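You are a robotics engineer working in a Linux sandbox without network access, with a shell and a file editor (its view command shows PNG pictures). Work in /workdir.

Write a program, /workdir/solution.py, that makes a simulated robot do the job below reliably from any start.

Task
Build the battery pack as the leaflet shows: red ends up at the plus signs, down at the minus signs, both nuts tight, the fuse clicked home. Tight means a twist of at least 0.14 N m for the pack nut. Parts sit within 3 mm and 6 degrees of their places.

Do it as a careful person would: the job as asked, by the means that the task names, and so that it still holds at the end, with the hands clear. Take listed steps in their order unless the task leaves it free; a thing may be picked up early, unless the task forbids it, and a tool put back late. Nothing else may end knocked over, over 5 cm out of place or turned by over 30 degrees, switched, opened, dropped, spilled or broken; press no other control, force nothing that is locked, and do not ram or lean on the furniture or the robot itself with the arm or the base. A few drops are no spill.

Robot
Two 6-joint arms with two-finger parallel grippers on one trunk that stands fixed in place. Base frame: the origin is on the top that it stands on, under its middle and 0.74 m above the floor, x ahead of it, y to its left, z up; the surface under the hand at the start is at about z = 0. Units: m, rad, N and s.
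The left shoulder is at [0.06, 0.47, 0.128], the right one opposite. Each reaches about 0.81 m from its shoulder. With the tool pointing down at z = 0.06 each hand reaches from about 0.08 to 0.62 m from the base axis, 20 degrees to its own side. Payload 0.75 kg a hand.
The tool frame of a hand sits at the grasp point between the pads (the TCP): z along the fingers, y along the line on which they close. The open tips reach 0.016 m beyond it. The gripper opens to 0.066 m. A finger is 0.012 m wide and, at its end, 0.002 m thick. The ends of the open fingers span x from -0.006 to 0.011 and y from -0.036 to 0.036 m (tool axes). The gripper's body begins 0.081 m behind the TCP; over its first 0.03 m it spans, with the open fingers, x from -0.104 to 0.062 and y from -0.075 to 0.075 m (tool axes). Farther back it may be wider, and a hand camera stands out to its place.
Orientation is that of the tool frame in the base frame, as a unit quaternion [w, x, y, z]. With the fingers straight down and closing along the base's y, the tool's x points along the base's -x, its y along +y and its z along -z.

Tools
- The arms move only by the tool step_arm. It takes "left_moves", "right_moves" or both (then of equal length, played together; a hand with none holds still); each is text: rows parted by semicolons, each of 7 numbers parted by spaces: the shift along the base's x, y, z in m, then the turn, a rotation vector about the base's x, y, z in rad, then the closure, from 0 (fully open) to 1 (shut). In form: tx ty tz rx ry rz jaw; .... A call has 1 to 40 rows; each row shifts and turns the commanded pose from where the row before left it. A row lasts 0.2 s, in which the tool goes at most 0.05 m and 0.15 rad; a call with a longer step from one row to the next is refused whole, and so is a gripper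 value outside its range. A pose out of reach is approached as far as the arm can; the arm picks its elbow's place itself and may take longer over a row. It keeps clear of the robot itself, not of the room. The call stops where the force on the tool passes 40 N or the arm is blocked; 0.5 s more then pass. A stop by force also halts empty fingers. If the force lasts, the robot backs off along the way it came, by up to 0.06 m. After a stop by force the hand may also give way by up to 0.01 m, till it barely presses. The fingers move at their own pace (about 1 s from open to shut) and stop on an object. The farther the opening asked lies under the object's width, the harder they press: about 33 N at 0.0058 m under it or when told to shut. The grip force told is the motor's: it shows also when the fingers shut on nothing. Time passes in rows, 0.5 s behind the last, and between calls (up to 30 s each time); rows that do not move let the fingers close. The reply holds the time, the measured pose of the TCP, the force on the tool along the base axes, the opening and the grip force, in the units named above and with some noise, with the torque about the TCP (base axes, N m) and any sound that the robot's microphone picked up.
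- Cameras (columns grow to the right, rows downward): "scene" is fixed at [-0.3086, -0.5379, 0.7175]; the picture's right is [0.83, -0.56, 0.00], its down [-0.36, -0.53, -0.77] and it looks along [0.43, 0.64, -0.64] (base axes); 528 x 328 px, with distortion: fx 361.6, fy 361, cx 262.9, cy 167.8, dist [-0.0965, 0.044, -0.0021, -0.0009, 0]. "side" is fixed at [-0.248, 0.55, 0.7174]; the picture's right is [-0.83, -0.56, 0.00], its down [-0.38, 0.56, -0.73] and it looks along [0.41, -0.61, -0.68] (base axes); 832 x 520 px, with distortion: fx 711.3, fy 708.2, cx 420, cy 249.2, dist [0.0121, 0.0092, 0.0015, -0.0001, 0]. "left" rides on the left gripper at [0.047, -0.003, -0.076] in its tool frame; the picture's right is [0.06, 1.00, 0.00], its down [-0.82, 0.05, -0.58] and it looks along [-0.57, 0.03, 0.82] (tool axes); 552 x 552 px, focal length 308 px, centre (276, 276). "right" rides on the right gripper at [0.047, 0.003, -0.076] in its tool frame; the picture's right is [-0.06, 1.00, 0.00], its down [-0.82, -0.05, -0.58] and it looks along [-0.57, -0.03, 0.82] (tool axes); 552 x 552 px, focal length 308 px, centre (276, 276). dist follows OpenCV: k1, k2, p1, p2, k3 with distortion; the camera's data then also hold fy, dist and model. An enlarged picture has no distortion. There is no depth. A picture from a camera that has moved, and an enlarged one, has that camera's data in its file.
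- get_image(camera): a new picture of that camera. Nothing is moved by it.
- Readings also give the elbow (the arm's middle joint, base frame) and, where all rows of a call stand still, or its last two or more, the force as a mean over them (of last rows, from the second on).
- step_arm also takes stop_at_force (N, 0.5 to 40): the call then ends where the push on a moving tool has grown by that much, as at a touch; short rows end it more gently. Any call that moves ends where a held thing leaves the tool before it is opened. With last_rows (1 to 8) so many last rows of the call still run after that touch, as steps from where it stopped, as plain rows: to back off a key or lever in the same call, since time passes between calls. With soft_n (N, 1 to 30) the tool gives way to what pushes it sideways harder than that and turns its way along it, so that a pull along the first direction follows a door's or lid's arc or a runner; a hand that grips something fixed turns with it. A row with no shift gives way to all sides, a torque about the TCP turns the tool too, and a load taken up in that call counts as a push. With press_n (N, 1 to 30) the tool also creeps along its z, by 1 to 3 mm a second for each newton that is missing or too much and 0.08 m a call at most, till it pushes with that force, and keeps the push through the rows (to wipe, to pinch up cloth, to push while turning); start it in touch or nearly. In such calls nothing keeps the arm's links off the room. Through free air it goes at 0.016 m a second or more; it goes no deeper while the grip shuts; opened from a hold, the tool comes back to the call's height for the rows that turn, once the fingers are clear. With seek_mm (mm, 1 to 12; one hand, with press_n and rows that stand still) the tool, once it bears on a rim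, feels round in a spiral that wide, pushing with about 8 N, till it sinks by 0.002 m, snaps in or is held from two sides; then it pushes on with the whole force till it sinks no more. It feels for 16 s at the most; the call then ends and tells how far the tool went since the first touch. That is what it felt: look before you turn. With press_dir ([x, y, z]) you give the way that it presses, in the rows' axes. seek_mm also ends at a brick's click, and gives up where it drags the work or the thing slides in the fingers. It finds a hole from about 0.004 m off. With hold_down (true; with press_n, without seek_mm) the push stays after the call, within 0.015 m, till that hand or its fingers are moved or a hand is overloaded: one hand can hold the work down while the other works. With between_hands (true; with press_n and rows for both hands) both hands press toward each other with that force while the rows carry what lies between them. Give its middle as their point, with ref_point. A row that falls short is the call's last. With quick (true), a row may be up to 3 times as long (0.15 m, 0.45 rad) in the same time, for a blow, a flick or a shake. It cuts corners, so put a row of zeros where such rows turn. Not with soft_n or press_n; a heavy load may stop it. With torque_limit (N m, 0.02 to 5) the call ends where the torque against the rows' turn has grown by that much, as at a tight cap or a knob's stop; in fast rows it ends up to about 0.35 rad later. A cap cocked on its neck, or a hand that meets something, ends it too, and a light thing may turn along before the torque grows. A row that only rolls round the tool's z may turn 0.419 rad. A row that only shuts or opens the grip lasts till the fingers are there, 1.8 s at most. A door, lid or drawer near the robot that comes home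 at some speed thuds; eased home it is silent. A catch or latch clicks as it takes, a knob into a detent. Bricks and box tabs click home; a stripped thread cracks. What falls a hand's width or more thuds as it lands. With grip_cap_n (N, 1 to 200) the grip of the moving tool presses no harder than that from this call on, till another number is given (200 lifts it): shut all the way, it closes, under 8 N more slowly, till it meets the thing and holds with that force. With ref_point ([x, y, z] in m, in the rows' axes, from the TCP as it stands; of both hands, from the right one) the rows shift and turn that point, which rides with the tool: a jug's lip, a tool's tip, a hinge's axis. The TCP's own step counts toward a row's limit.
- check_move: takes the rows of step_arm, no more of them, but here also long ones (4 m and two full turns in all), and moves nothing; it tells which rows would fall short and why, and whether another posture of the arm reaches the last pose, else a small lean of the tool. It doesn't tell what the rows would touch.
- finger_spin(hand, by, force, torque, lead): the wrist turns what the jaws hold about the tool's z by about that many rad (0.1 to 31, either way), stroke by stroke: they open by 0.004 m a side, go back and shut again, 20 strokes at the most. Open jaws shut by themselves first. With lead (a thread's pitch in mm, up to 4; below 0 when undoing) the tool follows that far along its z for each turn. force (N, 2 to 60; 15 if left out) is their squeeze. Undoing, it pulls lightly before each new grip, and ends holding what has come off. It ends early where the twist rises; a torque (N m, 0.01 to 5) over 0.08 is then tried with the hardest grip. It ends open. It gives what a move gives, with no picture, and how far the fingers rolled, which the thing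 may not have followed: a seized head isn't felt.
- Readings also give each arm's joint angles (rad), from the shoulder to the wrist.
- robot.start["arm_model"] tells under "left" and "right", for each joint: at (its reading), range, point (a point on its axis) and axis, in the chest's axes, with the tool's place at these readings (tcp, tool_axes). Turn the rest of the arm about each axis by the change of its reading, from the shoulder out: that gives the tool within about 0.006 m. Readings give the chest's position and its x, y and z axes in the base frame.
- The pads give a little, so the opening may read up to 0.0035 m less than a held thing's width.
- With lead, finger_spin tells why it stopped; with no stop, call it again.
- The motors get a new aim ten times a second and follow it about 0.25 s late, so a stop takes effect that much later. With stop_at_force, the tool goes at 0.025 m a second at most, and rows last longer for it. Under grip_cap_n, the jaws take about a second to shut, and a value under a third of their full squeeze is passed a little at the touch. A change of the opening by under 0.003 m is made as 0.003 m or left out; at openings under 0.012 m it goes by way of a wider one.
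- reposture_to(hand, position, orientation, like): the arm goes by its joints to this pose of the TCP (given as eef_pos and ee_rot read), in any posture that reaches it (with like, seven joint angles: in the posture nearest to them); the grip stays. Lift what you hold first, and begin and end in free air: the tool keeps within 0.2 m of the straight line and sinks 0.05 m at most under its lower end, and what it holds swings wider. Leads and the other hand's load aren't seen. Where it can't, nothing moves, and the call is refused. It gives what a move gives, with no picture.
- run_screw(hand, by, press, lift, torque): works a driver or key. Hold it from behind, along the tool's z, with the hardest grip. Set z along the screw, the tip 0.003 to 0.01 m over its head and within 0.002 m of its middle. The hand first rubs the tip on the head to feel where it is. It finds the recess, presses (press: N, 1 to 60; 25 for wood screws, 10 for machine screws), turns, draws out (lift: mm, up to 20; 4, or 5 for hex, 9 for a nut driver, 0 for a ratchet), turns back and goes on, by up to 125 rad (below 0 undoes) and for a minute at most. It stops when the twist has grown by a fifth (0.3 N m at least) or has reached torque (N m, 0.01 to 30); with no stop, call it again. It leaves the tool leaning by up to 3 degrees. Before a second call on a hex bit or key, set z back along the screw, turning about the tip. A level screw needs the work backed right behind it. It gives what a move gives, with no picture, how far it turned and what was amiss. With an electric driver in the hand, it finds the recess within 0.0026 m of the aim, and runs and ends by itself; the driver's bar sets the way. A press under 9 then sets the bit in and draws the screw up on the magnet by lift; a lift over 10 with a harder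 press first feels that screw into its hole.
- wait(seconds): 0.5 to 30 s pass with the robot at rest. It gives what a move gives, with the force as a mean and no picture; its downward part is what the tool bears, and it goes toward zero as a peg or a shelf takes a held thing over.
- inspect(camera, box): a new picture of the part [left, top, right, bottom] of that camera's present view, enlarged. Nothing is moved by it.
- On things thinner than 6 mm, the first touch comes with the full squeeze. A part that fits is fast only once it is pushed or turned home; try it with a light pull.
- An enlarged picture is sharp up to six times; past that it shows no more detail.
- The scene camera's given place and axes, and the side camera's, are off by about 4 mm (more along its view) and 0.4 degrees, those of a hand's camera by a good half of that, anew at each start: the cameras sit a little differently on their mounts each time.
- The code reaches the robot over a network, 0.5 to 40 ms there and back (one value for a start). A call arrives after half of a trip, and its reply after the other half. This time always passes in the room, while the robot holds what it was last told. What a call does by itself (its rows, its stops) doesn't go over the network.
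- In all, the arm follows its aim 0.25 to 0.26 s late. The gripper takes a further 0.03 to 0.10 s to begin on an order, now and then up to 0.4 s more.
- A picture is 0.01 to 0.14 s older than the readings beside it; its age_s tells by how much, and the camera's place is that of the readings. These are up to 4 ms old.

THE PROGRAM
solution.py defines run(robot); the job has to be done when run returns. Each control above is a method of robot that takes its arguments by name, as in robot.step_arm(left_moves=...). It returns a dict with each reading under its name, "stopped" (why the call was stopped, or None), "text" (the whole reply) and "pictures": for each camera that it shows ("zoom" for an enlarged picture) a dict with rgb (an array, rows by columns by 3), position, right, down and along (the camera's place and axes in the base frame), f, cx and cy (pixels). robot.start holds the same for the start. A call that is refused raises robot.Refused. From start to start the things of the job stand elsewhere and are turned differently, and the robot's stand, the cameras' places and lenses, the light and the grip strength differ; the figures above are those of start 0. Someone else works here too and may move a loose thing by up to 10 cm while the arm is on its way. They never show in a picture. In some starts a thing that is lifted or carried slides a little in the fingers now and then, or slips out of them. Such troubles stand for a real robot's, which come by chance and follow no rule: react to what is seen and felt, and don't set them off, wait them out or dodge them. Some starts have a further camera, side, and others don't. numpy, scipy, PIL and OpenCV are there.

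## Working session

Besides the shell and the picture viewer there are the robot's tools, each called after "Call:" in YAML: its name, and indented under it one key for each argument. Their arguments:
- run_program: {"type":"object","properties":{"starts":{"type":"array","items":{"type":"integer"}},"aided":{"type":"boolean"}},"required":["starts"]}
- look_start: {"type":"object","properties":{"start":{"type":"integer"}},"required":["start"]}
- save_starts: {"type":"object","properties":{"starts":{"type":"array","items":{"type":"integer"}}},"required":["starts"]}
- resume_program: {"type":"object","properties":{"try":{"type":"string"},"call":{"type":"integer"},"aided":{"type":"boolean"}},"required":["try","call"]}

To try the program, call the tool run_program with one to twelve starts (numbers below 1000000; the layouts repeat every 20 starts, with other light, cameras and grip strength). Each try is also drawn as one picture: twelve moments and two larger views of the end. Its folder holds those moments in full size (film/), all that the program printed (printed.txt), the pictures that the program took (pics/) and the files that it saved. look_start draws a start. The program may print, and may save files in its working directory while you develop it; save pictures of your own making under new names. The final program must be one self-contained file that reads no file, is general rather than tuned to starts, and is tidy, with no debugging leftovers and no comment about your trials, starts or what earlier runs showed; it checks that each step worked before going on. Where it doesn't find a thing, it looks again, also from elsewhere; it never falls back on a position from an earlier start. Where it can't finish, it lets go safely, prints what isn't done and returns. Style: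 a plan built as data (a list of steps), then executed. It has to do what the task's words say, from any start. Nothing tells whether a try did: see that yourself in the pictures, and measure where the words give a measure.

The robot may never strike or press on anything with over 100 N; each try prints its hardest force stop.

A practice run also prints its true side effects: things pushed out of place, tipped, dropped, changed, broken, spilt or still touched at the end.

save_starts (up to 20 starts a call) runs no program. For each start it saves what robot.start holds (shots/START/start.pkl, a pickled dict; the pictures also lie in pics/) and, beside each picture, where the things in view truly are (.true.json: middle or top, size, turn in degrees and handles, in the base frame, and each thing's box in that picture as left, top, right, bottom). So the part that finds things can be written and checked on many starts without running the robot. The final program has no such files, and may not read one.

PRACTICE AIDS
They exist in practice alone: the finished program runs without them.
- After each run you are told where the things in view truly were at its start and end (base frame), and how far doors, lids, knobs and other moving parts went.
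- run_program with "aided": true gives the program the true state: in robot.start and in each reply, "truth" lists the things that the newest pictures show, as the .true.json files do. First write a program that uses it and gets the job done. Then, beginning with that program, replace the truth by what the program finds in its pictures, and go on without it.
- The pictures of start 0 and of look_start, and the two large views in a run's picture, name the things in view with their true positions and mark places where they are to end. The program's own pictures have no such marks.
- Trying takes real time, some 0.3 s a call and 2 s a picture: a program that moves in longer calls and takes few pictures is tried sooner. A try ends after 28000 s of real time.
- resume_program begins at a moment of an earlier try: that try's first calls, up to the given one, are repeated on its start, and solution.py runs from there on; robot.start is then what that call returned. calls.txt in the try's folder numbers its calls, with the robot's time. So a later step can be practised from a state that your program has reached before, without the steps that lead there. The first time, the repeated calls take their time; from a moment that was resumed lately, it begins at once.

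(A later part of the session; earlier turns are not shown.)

Call:
run_program:
  starts: [1,3,4,5,6,9,10,12,13,14,16,17]
  aided: true

```text
start 1: the program ran to its end; ended at 744 s after 449 calls; force stops 0; side effects: none; picture: runs/036_start1/film.png
truly, at the start (base frame, m): cell holder middle [0.23, 0.066, 0.047], turned 171.0 degrees; pack cell middle [0.205, 0.304, 0.037], turned -89.0 degrees; pack cell middle [0.242, 0.212, 0.037], turned -71.0 degrees; pack cell middle [0.282, 0.16, 0.033], turned 51.0 degrees; pack cell middle [0.173, 0.266, 0.037], turned 75.0 degrees; pack cell middle [0.275, 0.255, 0.037], turned -89.0 degrees; pack cell middle [0.309, 0.204, 0.037], turned 178.0 degrees; contact plate middle [0.3, -0.14, 0.009], turned -90.0 degrees; protection board middle [0.285, -0.206, 0.018], turned 17.0 degrees; blade fuse middle [0.168, -0.19, 0.014], turned -90.0 degrees; pack nut middle [0.188, -0.073, 0.011], turned -52.0 degrees; pack nut middle [0.168, -0.135, 0.011], turned -90.0 degrees; lid tray middle [0.24, -0.14, 0.008], turned -90.0 degrees; battery pack leaflet middle [0.482, 0.161, 0.133], turned -95.0 degrees; cell tray middle [0.24, 0.254, 0.009], turned -89.0 degrees
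truly, at the end (base frame, m): cell holder middle [0.206, 0.026, 0.047], turned 170.0 degrees; pack cell middle [0.184, 0.042, 0.042], turned -11.0 degrees; pack cell middle [0.227, 0.01, 0.042], turned -88.0 degrees; pack cell middle [0.203, 0.014, 0.042], turned 131.0 degrees; pack cell middle [0.231, 0.033, 0.042], turned -11.0 degrees; pack cell middle [0.208, 0.038, 0.042], turned 22.0 degrees; pack cell middle [0.18, 0.019, 0.042], turned 171.0 degrees; contact plate middle [0.206, 0.026, 0.074], turned 170.0 degrees; protection board middle [0.205, 0.026, 0.085], turned 169.0 degrees; blade fuse middle [0.168, -0.19, 0.014], turned -90.0 degrees; pack nut middle [0.188, -0.073, 0.011], turned -52.0 degrees; pack nut middle [0.168, -0.135, 0.011], turned -90.0 degrees; lid tray middle [0.24, -0.14, 0.008], turned -90.0 degrees; cell tray middle [0.24, 0.255, 0.009], turned -89.0 degrees; battery pack leaflet middle [0.482, 0.161, 0.133], turned -95.0 degrees
Trouble while trying to put on the contact plate: the board slipped out of the fingers.
Trouble while trying to put on the contact plate: the plate slipped out of the fingers.
Trouble while trying to put on the contact plate: the plate slipped out of the fingers.
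Trouble while trying to put on the board: the board slipped out of the fingers.
The pack is built.

start 3: the program ran to its end; ended at 1352 s after 712 calls; force stops 0; side effects: none; picture: runs/036_start3/film.png
truly, at the start (base frame, m): cell holder middle [0.188, -0.011, 0.047], turned 102.0 degrees; pack cell middle [0.126, 0.254, 0.037], turned -4.0 degrees; pack cell middle [0.271, 0.181, 0.037], turned -79.0 degrees; pack cell middle [0.188, 0.244, 0.037], turned -100.0 degrees; pack cell middle [0.232, 0.15, 0.037], turned -26.0 degrees; pack cell middle [0.175, 0.301, 0.033], turned -100.0 degrees; pack cell middle [0.28, 0.252, 0.033], turned 106.0 degrees; contact plate middle [0.25, -0.19, 0.009], turned -90.0 degrees; protection board middle [0.153, -0.157, 0.021], turned -15.0 degrees; blade fuse middle [0.118, -0.24, 0.014], turned -90.0 degrees; pack nut middle [0.106, -0.113, 0.011], turned -166.0 degrees; pack nut middle [0.132, -0.172, 0.011], turned 73.0 degrees; battery pack leaflet middle [0.426, -0.009, 0.133], turned -86.0 degrees; lid tray middle [0.19, -0.19, 0.008], turned -90.0 degrees; cell tray middle [0.198, 0.208, 0.009], turned -75.0 degrees
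truly, at the end (base frame, m): cell holder middle [0.207, 0.008, 0.047], turned 132.0 degrees; pack cell middle [0.216, 0.016, 0.042], turned 54.0 degrees; pack cell middle [0.215, -0.018, 0.042], turned -82.0 degrees; pack cell middle [0.183, 0.018, 0.042], turned 122.0 degrees; pack cell middle [0.2, 0.034, 0.042], turned 76.0 degrees; pack cell middle [-0.125, 0.227, 0.009], turned -166.0 degrees; pack cell middle [0.232, -0.002, 0.042], turned -14.0 degrees; contact plate middle [0.207, 0.009, 0.074], turned 131.0 degrees; protection board middle [0.207, 0.008, 0.085], turned 132.0 degrees; blade fuse middle [0.118, -0.24, 0.014], turned -90.0 degrees; pack nut middle [0.106, -0.113, 0.011], turned -166.0 degrees; pack nut middle [0.132, -0.172, 0.011], turned 73.0 degrees; battery pack leaflet middle [0.432, -0.01, 0.133], turned -87.0 degrees; cell tray middle [0.198, 0.208, 0.009], turned -75.0 degrees; lid tray middle [0.19, -0.19, 0.008], turned -90.0 degrees
Trouble while trying to put in a cell: the cell slipped out of the fingers.
Trouble while trying to put in a cell: the cell slipped out of the fingers.
Trouble while trying to put in a cell: the cell is not where it was.
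Trouble while trying to put in a cell: the fingers missed the cell.
Trouble while trying to put in a cell: the fingers missed the cell.
Trouble while trying to put in a cell: the fingers missed the cell.
Trouble while trying to put on the contact plate: the plate slipped out of the fingers.
Trouble while trying to put on the board: the board slipped out of the fingers.
Trouble while trying to put on the board: no way is clear for the right hand.
Trouble while trying to put on the board: the board slipped out of the fingers.
The pack is built.

start 4: the program ran to its end; ended at 800 s after 459 calls; force stops 0; side effects: none; picture: runs/036_start4/film.png
truly, at the start (base frame, m): cell holder middle [0.257, 0.055, 0.047], turned 136.0 degrees; pack cell middle [0.288, 0.347, 0.033], turned -153.0 degrees; pack cell middle [0.239, 0.216, 0.037], turned -123.0 degrees; pack cell middle [0.181, 0.192, 0.037], turned 159.0 degrees; pack cell middle [0.316, 0.288, 0.037], turned -51.0 degrees; pack cell middle [0.303, 0.232, 0.037], turned -77.0 degrees; pack cell middle [0.246, 0.157, 0.033], turned -131.0 degrees; contact plate middle [0.294, -0.154, 0.009], turned -94.0 degrees; protection board middle [0.218, -0.09, 0.018], turned -28.0 degrees; blade fuse middle [0.159, -0.195, 0.014], turned -94.0 degrees; pack nut middle [0.124, -0.041, 0.007], turned 53.0 degrees; pack nut middle [0.146, -0.141, 0.011], turned -117.0 degrees; lid tray middle [0.234, -0.15, 0.008], turned -94.0 degrees; battery pack leaflet middle [0.481, 0.142, 0.133], turned -92.0 degrees; cell tray middle [0.246, 0.253, 0.009], turned -95.0 degrees
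truly, at the end (base frame, m): cell holder middle [0.151, 0.05, 0.047], turned -149.0 degrees; pack cell middle [0.124, 0.048, 0.042], turned 133.0 degrees; pack cell middle [0.137, 0.027, 0.042], turned -161.0 degrees; pack cell middle [0.178, 0.052, 0.042], turned 82.0 degrees; pack cell middle [0.166, 0.073, 0.042], turned -35.0 degrees; pack cell middle [0.145, 0.06, 0.042], turned 48.0 degrees; pack cell middle [0.157, 0.039, 0.042], turned 169.0 degrees; contact plate middle [0.151, 0.05, 0.074], turned 31.0 degrees; protection board middle [0.152, 0.05, 0.085], turned -149.0 degrees; blade fuse middle [0.159, -0.195, 0.014], turned -94.0 degrees; pack nut middle [0.124, -0.041, 0.007], turned 53.0 degrees; pack nut middle [0.146, -0.141, 0.011], turned -117.0 degrees; lid tray middle [0.234, -0.15, 0.008], turned -94.0 degrees; cell tray middle [0.246, 0.253, 0.009], turned -95.0 degrees; battery pack leaflet middle [0.481, 0.142, 0.133], turned -92.0 degrees
Trouble while trying to put on the contact plate: the right arm does not reach.
Trouble while trying to put on the contact plate: the plate is not seen in the fingers.
Trouble while trying to put on the contact plate: the plate is not where it was.
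Trouble while trying to put on the board: the board slipped out of the fingers.
Trouble while trying to put on the board: no board can be picked up.
The pack is built.

start 5: the program ran to its end; ended at 681 s after 419 calls; force stops 1, the hardest at 40 N; side effects: none; picture: runs/036_start5/film.png
truly, at the start (base frame, m): cell holder middle [0.285, 0.049, 0.047], turned 178.0 degrees; pack cell middle [0.348, 0.159, 0.033], turned 136.0 degrees; pack cell middle [0.29, 0.197, 0.037], turned 92.0 degrees; pack cell middle [0.232, 0.161, 0.033], turned -170.0 degrees; pack cell middle [0.293, 0.298, 0.037], turned -172.0 degrees; pack cell middle [0.278, 0.239, 0.037], turned 55.0 degrees; pack cell middle [0.325, 0.205, 0.037], turned -90.0 degrees; contact plate middle [0.35, -0.14, 0.009], turned -90.0 degrees; protection board middle [0.307, -0.205, 0.017], turned -115.0 degrees; blade fuse middle [0.218, -0.19, 0.014], turned -90.0 degrees; pack nut middle [0.225, -0.063, 0.011], turned -131.0 degrees; pack nut middle [0.202, -0.164, 0.011], turned 173.0 degrees; cell tray middle [0.29, 0.255, 0.009], turned -90.0 degrees; lid tray middle [0.29, -0.14, 0.008], turned -90.0 degrees; battery pack leaflet middle [0.529, 0.126, 0.133], turned -90.0 degrees
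truly, at the end (base frame, m): cell holder middle [0.236, 0.021, 0.047], turned 164.0 degrees; pack cell middle [0.256, 0.002, 0.042], turned 111.0 degrees; pack cell middle [0.21, 0.016, 0.042], turned -21.0 degrees; pack cell middle [0.233, 0.009, 0.042], turned -82.0 degrees; pack cell middle [0.217, 0.039, 0.042], turned -117.0 degrees; pack cell middle [0.263, 0.025, 0.042], turned -50.0 degrees; pack cell middle [0.239, 0.032, 0.042], turned 13.0 degrees; contact plate middle [0.236, 0.02, 0.074], turned 164.0 degrees; protection board middle [0.237, 0.021, 0.085], turned 164.0 degrees; blade fuse middle [0.218, -0.19, 0.014], turned -90.0 degrees; pack nut middle [0.225, -0.063, 0.011], turned -131.0 degrees; pack nut middle [0.202, -0.164, 0.011], turned 173.0 degrees; lid tray middle [0.29, -0.14, 0.008], turned -90.0 degrees; cell tray middle [0.29, 0.256, 0.009], turned -90.0 degrees; battery pack leaflet middle [0.529, 0.126, 0.133], turned -90.0 degrees
Trouble while trying to put on the contact plate: the board slipped out of the fingers.
Trouble while trying to put on the contact plate: the plate slipped out of the fingers.
Trouble while trying to put on the board: the board slipped out of the fingers.
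The pack is built.

start 6: the program ran to its end; ended at 1338 s after 690 calls; force stops 0; side effects: none; picture: runs/036_start6/film.png
truly, at the start (base frame, m): cell holder middle [0.231, 0.053, 0.047], turned -35.0 degrees; pack cell middle [0.205, 0.305, 0.037], turned -90.0 degrees; pack cell middle [0.205, 0.255, 0.037], turned -90.0 degrees; pack cell middle [0.3, 0.255, 0.037], turned 166.0 degrees; pack cell middle [0.304, 0.322, 0.037], turned -29.0 degrees; pack cell middle [0.241, 0.207, 0.037], turned -25.0 degrees; pack cell middle [0.306, 0.209, 0.037], turned -176.0 degrees; contact plate middle [0.3, -0.14, 0.009], turned -90.0 degrees; protection board middle [0.28, -0.227, 0.014], turned -162.0 degrees; blade fuse middle [0.168, -0.19, 0.014], turned -90.0 degrees; pack nut middle [0.188, -0.126, 0.011], turned 78.0 degrees; pack nut middle [0.236, -0.159, 0.011], turned -169.0 degrees; lid tray middle [0.24, -0.14, 0.008], turned -90.0 degrees; battery pack leaflet middle [0.482, 0.123, 0.133], turned -93.0 degrees; cell tray middle [0.24, 0.255, 0.009], turned -90.0 degrees
truly, at the end (base frame, m): cell holder middle [0.17, 0.008, 0.047], turned -19.0 degrees; pack cell middle [0.143, 0.004, 0.042], turned -97.0 degrees; pack cell middle [0.197, 0.011, 0.042], turned -113.0 degrees; pack cell middle [0.166, -0.004, 0.042], turned -122.0 degrees; pack cell middle [0.189, -0.011, 0.042], turned 38.0 degrees; pack cell middle [0.174, 0.019, 0.042], turned 60.0 degrees; pack cell middle [0.151, 0.026, 0.042], turned 150.0 degrees; contact plate middle [0.17, 0.008, 0.084], turned -18.0 degrees; protection board middle [0.13, -0.288, 0.006], turned -153.0 degrees; blade fuse middle [0.172, -0.192, 0.014], turned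 -88.0 degrees; pack nut middle [0.191, -0.127, 0.011], turned 79.0 degrees; pack nut middle [0.24, -0.159, 0.011], turned -167.0 degrees; cell tray middle [0.24, 0.255, 0.009], turned -90.0 degrees; lid tray middle [0.243, -0.14, 0.008], turned -88.0 degrees; battery pack leaflet middle [0.482, 0.123, 0.133], turned -93.0 degrees
Trouble while trying to put on the contact plate: the plate slipped out of the fingers.
Trouble while trying to put on the contact plate: the plate slipped out of the fingers.
Trouble while trying to put on the contact plate: the plate slipped out of the fingers.
Trouble while trying to put on the board: the board slipped out of the fingers.
Trouble while trying to put on the board: the board slipped out of the fingers.
Trouble while trying to put on the board: the fingers missed the board.
Trouble while trying to put on the board: the holder is not where it was.
Trouble while trying to put on the board: the holder or the leaflet is not seen.
Trouble while trying to put on the board: the board slipped out of the fingers.
Trouble while trying to put on the board: no way is clear for the right hand.
Trouble while trying to put on the board: the holder or the leaflet is not seen.
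Trouble while trying to put on the board: the holder or the leaflet is not seen.
Trouble while trying to put on the board: the board slipped out of the fingers.
Not done: put on the board; put on a nut; run a nut down; put on a nut; run a nut down; tighten the second nut; tighten the first nut; push in the fuse; take the hands away.

start 9: the program ran to its end; ended at 549 s after 326 calls; force stops 0; side effects: none; picture: runs/036_start9/film.png
truly, at the start (base frame, m): cell holder middle [0.276, 0.05, 0.047], turned 88.0 degrees; pack cell middle [0.349, 0.309, 0.037], turned 162.0 degrees; pack cell middle [0.272, 0.24, 0.037], turned 86.0 degrees; pack cell middle [0.323, 0.159, 0.033], turned -34.0 degrees; pack cell middle [0.296, 0.301, 0.037], turned -21.0 degrees; pack cell middle [0.357, 0.222, 0.037], turned -154.0 degrees; pack cell middle [0.29, 0.201, 0.037], turned 50.0 degrees; contact plate middle [0.35, -0.14, 0.009], turned -90.0 degrees; protection board middle [0.356, -0.081, 0.018], turned 168.0 degrees; blade fuse middle [0.218, -0.19, 0.014], turned -90.0 degrees; pack nut middle [0.201, -0.083, 0.011], turned -171.0 degrees; pack nut middle [0.218, -0.135, 0.011], turned -90.0 degrees; lid tray middle [0.29, -0.14, 0.008], turned -90.0 degrees; battery pack leaflet middle [0.537, 0.002, 0.133], turned -89.0 degrees; cell tray middle [0.29, 0.255, 0.009], turned -90.0 degrees
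truly, at the end (base frame, m): cell holder middle [0.211, 0.023, 0.047], turned 147.0 degrees; pack cell middle [0.197, 0.046, 0.042], turned -156.0 degrees; pack cell middle [0.184, 0.026, 0.042], turned 73.0 degrees; pack cell middle [0.204, 0.014, 0.042], turned -156.0 degrees; pack cell middle [0.238, 0.02, 0.042], turned -66.0 degrees; pack cell middle [0.217, 0.033, 0.042], turned 1.0 degrees; pack cell middle [0.225, 0.0, 0.042], turned 114.0 degrees; contact plate middle [0.184, -0.028, 0.011], turned -30.0 degrees; protection board middle [0.351, -0.28, 0.006], turned 168.0 degrees; blade fuse middle [0.218, -0.19, 0.014], turned -90.0 degrees; pack nut middle [0.201, -0.083, 0.011], turned -171.0 degrees; pack nut middle [0.218, -0.135, 0.011], turned -90.0 degrees; cell tray middle [0.29, 0.255, 0.009], turned -90.0 degrees; lid tray middle [0.29, -0.14, 0.008], turned -90.0 degrees
Trouble while trying to put on the contact plate: the board slipped out of the fingers.
Trouble while trying to put on the contact plate: the plate slipped out of the fingers.
Trouble while trying to put on the contact plate: the plate slipped out of the fingers.
Trouble while trying to put on the contact plate: the left arm does not reach.
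Trouble while trying to put on the contact plate: the left arm does not reach.
Trouble while trying to put on the contact plate: the left arm does not reach.
Trouble while trying to put on the contact plate: the left arm does not reach.
Trouble while trying to put on the contact plate: the left arm does not reach.
Trouble while trying to put on the contact plate: the left arm does not reach.
Trouble while trying to put on the contact plate: the left arm does not reach.
Not done: put on the contact plate; put on the board; put on a nut; run a nut down; put on a nut; run a nut down; tighten the second nut; tighten the first nut; push in the fuse; take the hands away.

start 10: the program ran to its end; ended at 567 s after 336 calls; force stops 0; side effects: none; picture: runs/036_start10/film.png
truly, at the start (base frame, m): cell holder middle [0.303, 0.008, 0.047], turned 145.0 degrees; pack cell middle [0.253, 0.27, 0.037], turned 54.0 degrees; pack cell middle [0.256, 0.215, 0.037], turned 52.0 degrees; pack cell middle [0.367, 0.282, 0.037], turned 175.0 degrees; pack cell middle [0.325, 0.25, 0.037], turned -23.0 degrees; pack cell middle [0.329, 0.14, 0.037], turned -81.0 degrees; pack cell middle [0.389, 0.208, 0.037], turned 24.0 degrees; contact plate middle [0.404, -0.184, 0.009], turned -84.0 degrees; protection board middle [0.316, -0.155, 0.02], turned -49.0 degrees; blade fuse middle [0.277, -0.248, 0.014], turned -84.0 degrees; pack nut middle [0.224, -0.146, 0.008], turned 0.0 degrees; pack nut middle [0.229, -0.195, 0.007], turned -126.0 degrees; lid tray middle [0.344, -0.191, 0.008], turned -84.0 degrees; battery pack leaflet middle [0.588, -0.016, 0.133], turned -93.0 degrees; cell tray middle [0.324, 0.212, 0.009], turned -86.0 degrees
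truly, at the end (base frame, m): cell holder middle [0.251, 0.017, 0.047], turned 159.0 degrees; pack cell middle [0.278, 0.02, 0.042], turned -56.0 degrees; pack cell middle [0.27, -0.002, 0.042], turned 149.0 degrees; pack cell middle [0.233, 0.037, 0.042], turned -129.0 degrees; pack cell middle [0.255, 0.029, 0.042], turned -68.0 degrees; pack cell middle [0.247, 0.007, 0.042], turned -10.0 degrees; pack cell middle [0.225, 0.015, 0.042], turned 136.0 degrees; contact plate middle [0.251, 0.018, 0.074], turned 159.0 degrees; protection board middle [0.252, 0.017, 0.085], turned 159.0 degrees; blade fuse middle [0.277, -0.248, 0.014], turned -84.0 degrees; pack nut middle [0.224, -0.146, 0.008], turned 0.0 degrees; pack nut middle [0.229, -0.195, 0.007], turned -126.0 degrees; cell tray middle [0.324, 0.212, 0.009], turned -86.0 degrees; lid tray middle [0.344, -0.191, 0.008], turned -84.0 degrees
Trouble while trying to put on the contact plate: the plate slipped out of the fingers.
Trouble while trying to put on the board: the board slipped out of the fingers.
Trouble while trying to put on the board: the board slipped out of the fingers.
The pack is built.

start 12: the program ran to its end; ended at 776 s after 455 calls; force stops 0; side effects: none; picture: runs/036_start12/film.png
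truly, at the start (base frame, m): cell holder middle [0.251, 0.017, 0.047], turned 121.0 degrees; pack cell middle [0.233, 0.259, 0.037], turned 110.0 degrees; pack cell middle [0.281, 0.254, 0.037], turned -84.0 degrees; pack cell middle [0.292, 0.194, 0.037], turned -179.0 degrees; pack cell middle [0.395, 0.283, 0.033], turned -115.0 degrees; pack cell middle [0.379, 0.223, 0.033], turned 54.0 degrees; pack cell middle [0.316, 0.236, 0.037], turned 91.0 degrees; contact plate middle [0.349, -0.188, 0.009], turned -87.0 degrees; protection board middle [0.281, -0.134, 0.018], turned 142.0 degrees; blade fuse middle [0.22, -0.245, 0.014], turned -87.0 degrees; pack nut middle [0.195, -0.119, 0.011], turned 162.0 degrees; pack nut middle [0.217, -0.19, 0.011], turned -87.0 degrees; lid tray middle [0.289, -0.191, 0.008], turned -87.0 degrees; battery pack leaflet middle [0.546, 0.054, 0.133], turned -91.0 degrees; cell tray middle [0.29, 0.205, 0.009], turned -90.0 degrees
truly, at the end (base frame, m): cell holder middle [0.231, 0.021, 0.047], turned 151.0 degrees; pack cell middle [0.237, 0.031, 0.042], turned 101.0 degrees; pack cell middle [0.205, 0.022, 0.042], turned 72.0 degrees; pack cell middle [0.226, 0.01, 0.042], turned 63.0 degrees; pack cell middle [0.217, 0.043, 0.042], turned -68.0 degrees; pack cell middle [0.258, 0.019, 0.042], turned -48.0 degrees; pack cell middle [0.247, -0.001, 0.042], turned 74.0 degrees; contact plate middle [0.231, 0.021, 0.074], turned -29.0 degrees; protection board middle [0.232, 0.021, 0.085], turned 151.0 degrees; blade fuse middle [0.22, -0.245, 0.014], turned -87.0 degrees; pack nut middle [0.202, -0.122, 0.011], turned 158.0 degrees; pack nut middle [0.217, -0.19, 0.011], turned -87.0 degrees; cell tray middle [0.29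, 0.205, 0.009], turned -90.0 degrees; lid tray middle [0.289, -0.191, 0.008], turned -87.0 degrees; battery pack leaflet middle [0.546, 0.054, 0.133], turned -91.0 degrees
Trouble while trying to put on the contact plate: the board slipped out of the fingers.
Trouble while trying to put on the contact plate: the plate slipped out of the fingers.
Trouble while trying to put on the contact plate: the plate slipped out of the fingers.
Trouble while trying to put on the board: the board slipped out of the fingers.
The pack is built.

start 13: the program ran to its end; ended at 656 s after 380 calls; force stops 0; side effects: none; picture: runs/036_start13/film.png
truly, at the start (base frame, m): cell holder middle [0.323, 0.061, 0.047], turned 8.0 degrees; pack cell middle [0.297, 0.317, 0.037], turned 113.0 degrees; pack cell middle [0.285, 0.27, 0.037], turned -51.0 degrees; pack cell middle [0.263, 0.204, 0.037], turned -92.0 degrees; pack cell middle [0.342, 0.324, 0.037], turned 137.0 degrees; pack cell middle [0.234, 0.297, 0.037], turned 120.0 degrees; pack cell middle [0.365, 0.193, 0.037], turned -40.0 degrees; contact plate middle [0.35, -0.141, 0.009], turned -91.0 degrees; protection board middle [0.299, -0.067, 0.016], turned -161.0 degrees; blade fuse middle [0.217, -0.189, 0.014], turned -91.0 degrees; pack nut middle [0.217, -0.06, 0.011], turned 105.0 degrees; pack nut middle [0.218, -0.134, 0.011], turned -91.0 degrees; lid tray middle [0.29, -0.14, 0.008], turned -91.0 degrees; battery pack leaflet middle [0.541, 0.09, 0.133], turned -87.0 degrees; cell tray middle [0.299, 0.253, 0.009], turned -92.0 degrees
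truly, at the end (base frame, m): cell holder middle [0.247, 0.02, 0.047], turned -22.0 degrees; pack cell middle [0.22, 0.017, 0.042], turned 169.0 degrees; pack cell middle [0.273, 0.022, 0.042], turned -149.0 degrees; pack cell middle [0.251, 0.03, 0.042], turned 155.0 degrees; pack cell middle [0.265, -0.001, 0.042], turned 12.0 degrees; pack cell middle [0.242, 0.008, 0.042], turned -78.0 degrees; pack cell middle [0.229, 0.039, 0.042], turned -162.0 degrees; contact plate middle [0.247, 0.019, 0.074], turned -22.0 degrees; protection board middle [0.247, 0.019, 0.085], turned -22.0 degrees; blade fuse middle [0.217, -0.189, 0.014], turned -91.0 degrees; pack nut middle [0.217, -0.063, 0.011], turned 105.0 degrees; pack nut middle [0.22, -0.138, 0.011], turned -73.0 degrees; lid tray middle [0.29, -0.14, 0.008], turned -91.0 degrees; cell tray middle [0.299, 0.253, 0.009], turned -92.0 degrees
Trouble while trying to put on the contact plate: the plate slipped out of the fingers.
Trouble while trying to put on the contact plate: the plate slipped out of the fingers.
Trouble while trying to put on the contact plate: the plate slipped out of the fingers.
Trouble while trying to put on the board: the board slipped out of the fingers.
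The pack is built.

start 14: the program ran to its end; ended at 864 s after 508 calls; force stops 0; side effects: none; picture: runs/036_start14/film.png
truly, at the start (base frame, m): cell holder middle [0.226, 0.084, 0.047], turned -127.0 degrees; pack cell middle [0.218, 0.351, 0.033], turned -41.0 degrees; pack cell middle [0.24, 0.235, 0.037], turned -42.0 degrees; pack cell middle [0.173, 0.207, 0.037], turned -171.0 degrees; pack cell middle [0.308, 0.193, 0.037], turned 132.0 degrees; pack cell middle [0.15, 0.298, 0.033], turned -31.0 degrees; pack cell middle [0.306, 0.238, 0.037], turned 25.0 degrees; contact plate middle [0.289, -0.128, 0.009], turned -100.0 degrees; protection board middle [0.161, -0.059, 0.016], turned -18.0 degrees; blade fuse middle [0.168, -0.19, 0.014], turned -90.0 degrees; pack nut middle [0.168, -0.085, 0.011], turned -90.0 degrees; pack nut middle [0.168, -0.135, 0.011], turned -90.0 degrees; lid tray middle [0.24, -0.14, 0.008], turned -90.0 degrees; battery pack leaflet middle [0.486, 0.184, 0.133], turned -89.0 degrees; cell tray middle [0.24, 0.255, 0.009], turned -90.0 degrees
truly, at the end (base frame, m): cell holder middle [0.2, 0.028, 0.047], turned 173.0 degrees; pack cell middle [0.226, 0.037, 0.042], turned -63.0 degrees; pack cell middle [0.175, 0.019, 0.042], turned 80.0 degrees; pack cell middle [0.199, 0.016, 0.042], turned -78.0 degrees; pack cell middle [0.222, 0.013, 0.042], turned 26.0 degrees; pack cell middle [0.201, 0.04, 0.042], turned -45.0 degrees; pack cell middle [0.178, 0.043, 0.042], turned -41.0 degrees; contact plate middle [0.2, 0.028, 0.074], turned -7.0 degrees; protection board middle [0.2, 0.029, 0.085], turned 173.0 degrees; blade fuse middle [0.168, -0.19, 0.014], turned -90.0 degrees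; pack nut middle [0.168, -0.086, 0.011], turned -90.0 degrees; pack nut middle [0.168, -0.135, 0.011], turned -90.0 degrees; lid tray middle [0.24, -0.14, 0.008], turned -90.0 degrees; cell tray middle [0.24, 0.255, 0.009], turned -90.0 degrees; battery pack leaflet middle [0.486, 0.184, 0.133], turned -89.0 degrees
Trouble while trying to put in a cell: the cell slipped out of the fingers.
Trouble while trying to put on the contact plate: the plate slipped out of the fingers.
Trouble while trying to put on the contact plate: the plate slipped out of the fingers.
Trouble while trying to put on the board: the board slipped out of the fingers.
The pack is built.

start 16: the program ran to its end; ended at 800 s after 473 calls; force stops 0; side effects: none; picture: runs/036_start16/film.png
truly, at the start (base frame, m): cell holder middle [0.238, -0.002, 0.047], turned 115.0 degrees; pack cell middle [0.149, 0.137, 0.033], turned 110.0 degrees; pack cell middle [0.264, 0.133, 0.037], turned -138.0 degrees; pack cell middle [0.224, 0.229, 0.037], turned -63.0 degrees; pack cell middle [0.275, 0.255, 0.037], turned -90.0 degrees; pack cell middle [0.261, 0.222, 0.037], turned -18.0 degrees; pack cell middle [0.365, 0.262, 0.009], turned -92.0 degrees; contact plate middle [0.3, -0.205, 0.009], turned -87.0 degrees; protection board middle [0.267, -0.243, 0.019], turned 109.0 degrees; blade fuse middle [0.171, -0.263, 0.014], turned -87.0 degrees; pack nut middle [0.165, -0.158, 0.011], turned -87.0 degrees; pack nut middle [0.201, -0.21, 0.011], turned -81.0 degrees; battery pack leaflet middle [0.495, 0.094, 0.133], turned -91.0 degrees; cell tray middle [0.24, 0.205, 0.009], turned -90.0 degrees; lid tray middle [0.24, -0.209, 0.008], turned -87.0 degrees
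truly, at the end (base frame, m): cell holder middle [0.217, 0.011, 0.047], turned 145.0 degrees; pack cell middle [0.229, -0.013, 0.042], turned -87.0 degrees; pack cell middle [0.21, 0.001, 0.042], turned -83.0 degrees; pack cell middle [0.224, 0.021, 0.042], turned 131.0 degrees; pack cell middle [0.243, 0.007, 0.042], turned -125.0 degrees; pack cell middle [0.19, 0.016, 0.042], turned -137.0 degrees; pack cell middle [0.204, 0.034, 0.042], turned 113.0 degrees; contact plate middle [0.217, 0.011, 0.074], turned -35.0 degrees; protection board middle [0.216, 0.012, 0.085], turned 145.0 degrees; blade fuse middle [0.171, -0.263, 0.014], turned -87.0 degrees; pack nut middle [0.165, -0.158, 0.011], turned -87.0 degrees; pack nut middle [0.201, -0.21, 0.011], turned -81.0 degrees; cell tray middle [0.24, 0.205, 0.009], turned -90.0 degrees; lid tray middle [0.24, -0.209, 0.008], turned -87.0 degrees; battery pack leaflet middle [0.495, 0.094, 0.133], turned -91.0 degrees
Trouble while trying to put in a cell: the cell slipped out of the fingers.
Trouble while trying to put on the contact plate: the plate slipped out of the fingers.
Trouble while trying to put on the board: the board slipped out of the fingers.
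The pack is built.

start 17: the program ran to its end; ended at 711 s after 416 calls; force stops 0; side effects: none; picture: runs/036_start17/film.png
truly, at the start (base frame, m): cell holder middle [0.213, 0.014, 0.047], turned -18.0 degrees; pack cell middle [0.204, 0.228, 0.037], turned -179.0 degrees; pack cell middle [0.149, 0.292, 0.033], turned 0.0 degrees; pack cell middle [0.18, 0.14, 0.037], turned -162.0 degrees; pack cell middle [0.15, 0.187, 0.033], turned -116.0 degrees; pack cell middle [0.275, 0.205, 0.037], turned -90.0 degrees; pack cell middle [0.327, 0.112, 0.033], turned -164.0 degrees; contact plate middle [0.3, -0.19, 0.009], turned -90.0 degrees; protection board middle [0.258, -0.29, 0.012], turned 23.0 degrees; blade fuse middle [0.168, -0.24, 0.014], turned -90.0 degrees; pack nut middle [0.168, -0.135, 0.011], turned -90.0 degrees; pack nut middle [0.121, -0.189, 0.007], turned 50.0 degrees; battery pack leaflet middle [0.485, 0.097, 0.133], turned -87.0 degrees; cell tray middle [0.24, 0.205, 0.009], turned -90.0 degrees; lid tray middle [0.24, -0.19, 0.008], turned -90.0 degrees
truly, at the end (base frame, m): cell holder middle [0.214, 0.016, 0.047], turned -18.0 degrees; pack cell middle [0.188, 0.012, 0.042], turned -97.0 degrees; pack cell middle [0.234, -0.003, 0.042], turned -97.0 degrees; pack cell middle [0.218, 0.028, 0.042], turned -59.0 degrees; pack cell middle [0.241, 0.02, 0.042], turned -36.0 degrees; pack cell middle [0.211, 0.005, 0.042], turned 132.0 degrees; pack cell middle [0.195, 0.035, 0.042], turned 13.0 degrees; contact plate middle [0.214, 0.017, 0.074], turned -18.0 degrees; protection board middle [0.215, 0.015, 0.085], turned -18.0 degrees; blade fuse middle [0.168, -0.24, 0.014], turned -90.0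 degrees; pack nut middle [0.168, -0.135, 0.011], turned -90.0 degrees; pack nut middle [0.121, -0.189, 0.007], turned 50.0 degrees; cell tray middle [0.24, 0.205, 0.009], turned -90.0 degrees; lid tray middle [0.24, -0.19, 0.008], turned -90.0 degrees; battery pack leaflet middle [0.485, 0.097, 0.133], turned -87.0 degrees
Trouble while trying to put on the contact plate: the plate slipped out of the fingers.
Trouble while trying to put on the contact plate: the plate slipped out of the fingers.
Trouble while trying to put on the board: the board slipped out of the fingers.
The pack is built.
```

```bash
cd /workdir; ls; ls runs | tail -30; wc -l dev/src/*; cat dev/build.py
```

```text
dev
pics
runs
shots
solution.py
start0
034_start19
034_start3
034_start5
034_start6
034_start8
034_start9
035_start0
035_start1
035_start10
035_start11
035_start13
035_start14
035_start15
035_start2
035_start4
035_start6
035_start7
035_start8
036_start1
036_start10
036_start12
036_start13
036_start14
036_start16
036_start17
036_start3
036_start4
036_start5
036_start6
036_start9
   112 dev/src/a_geom.py
   226 dev/src/b_shape.py
   168 dev/src/c_fit.py
   126 dev/src/d_body.py
   355 dev/src/e_arm.py
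   182 dev/src/f_parts.py
   231 dev/src/g_scene.py
   243 dev/src/h_work.py
   402 dev/src/i_hands.py
   279 dev/src/j_job.py
  2324 total
import glob,sys,re,os,pickle,base64
# build.py [extra.py ...] [final] [last=N] [from=RUN:STEP]
here=os.path.dirname(os.path.abspath(__file__))
final='final' in sys.argv; opt=dict(a.split('=') for a in sys.argv[1:] if '=' in a)
parts=[open(f).read().strip('\n') for f in sorted(glob.glob(here+'/src/*.py'))]+[open(here+'/'+f).read() for f in sys.argv[1:] if f.endswith('.py')]
s='\n\n\n'.join(parts)+'\n'
if final: s=''.join(l for l in s.splitlines(True) if not l.rstrip().endswith('#dev'))
else:
    R=None
    if 'from' in opt:
        R=[]
        for one in opt['from'].split(','):
            run,step,*call=one.split(':'); d=sorted(glob.glob(here+'/../runs/'+run+'*'))[0]; L=pickle.load(open(d+'/log.pkl','rb')); n,data=L['states'][int(step)]
            n=int(call[0]) if call else n; k=n-(L['n']-len(L['calls'])); t=[c['reply']['time'] for c in L['calls'][:k] if 'time' in c['reply']][-1]
            R.append((n,base64.b64encode(data).decode(),bool(call),t)); print('resume',os.path.basename(d),'call',n,'time',t)
    s+=open(here+'/hook.py').read()+f"LAST={opt.get('last')}\nRESUME={R!r}\n"
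compile(s,'solution.py','exec'); open(here+'/../solution.py','w').write(s); print(len(s.splitlines()),'lines')
```

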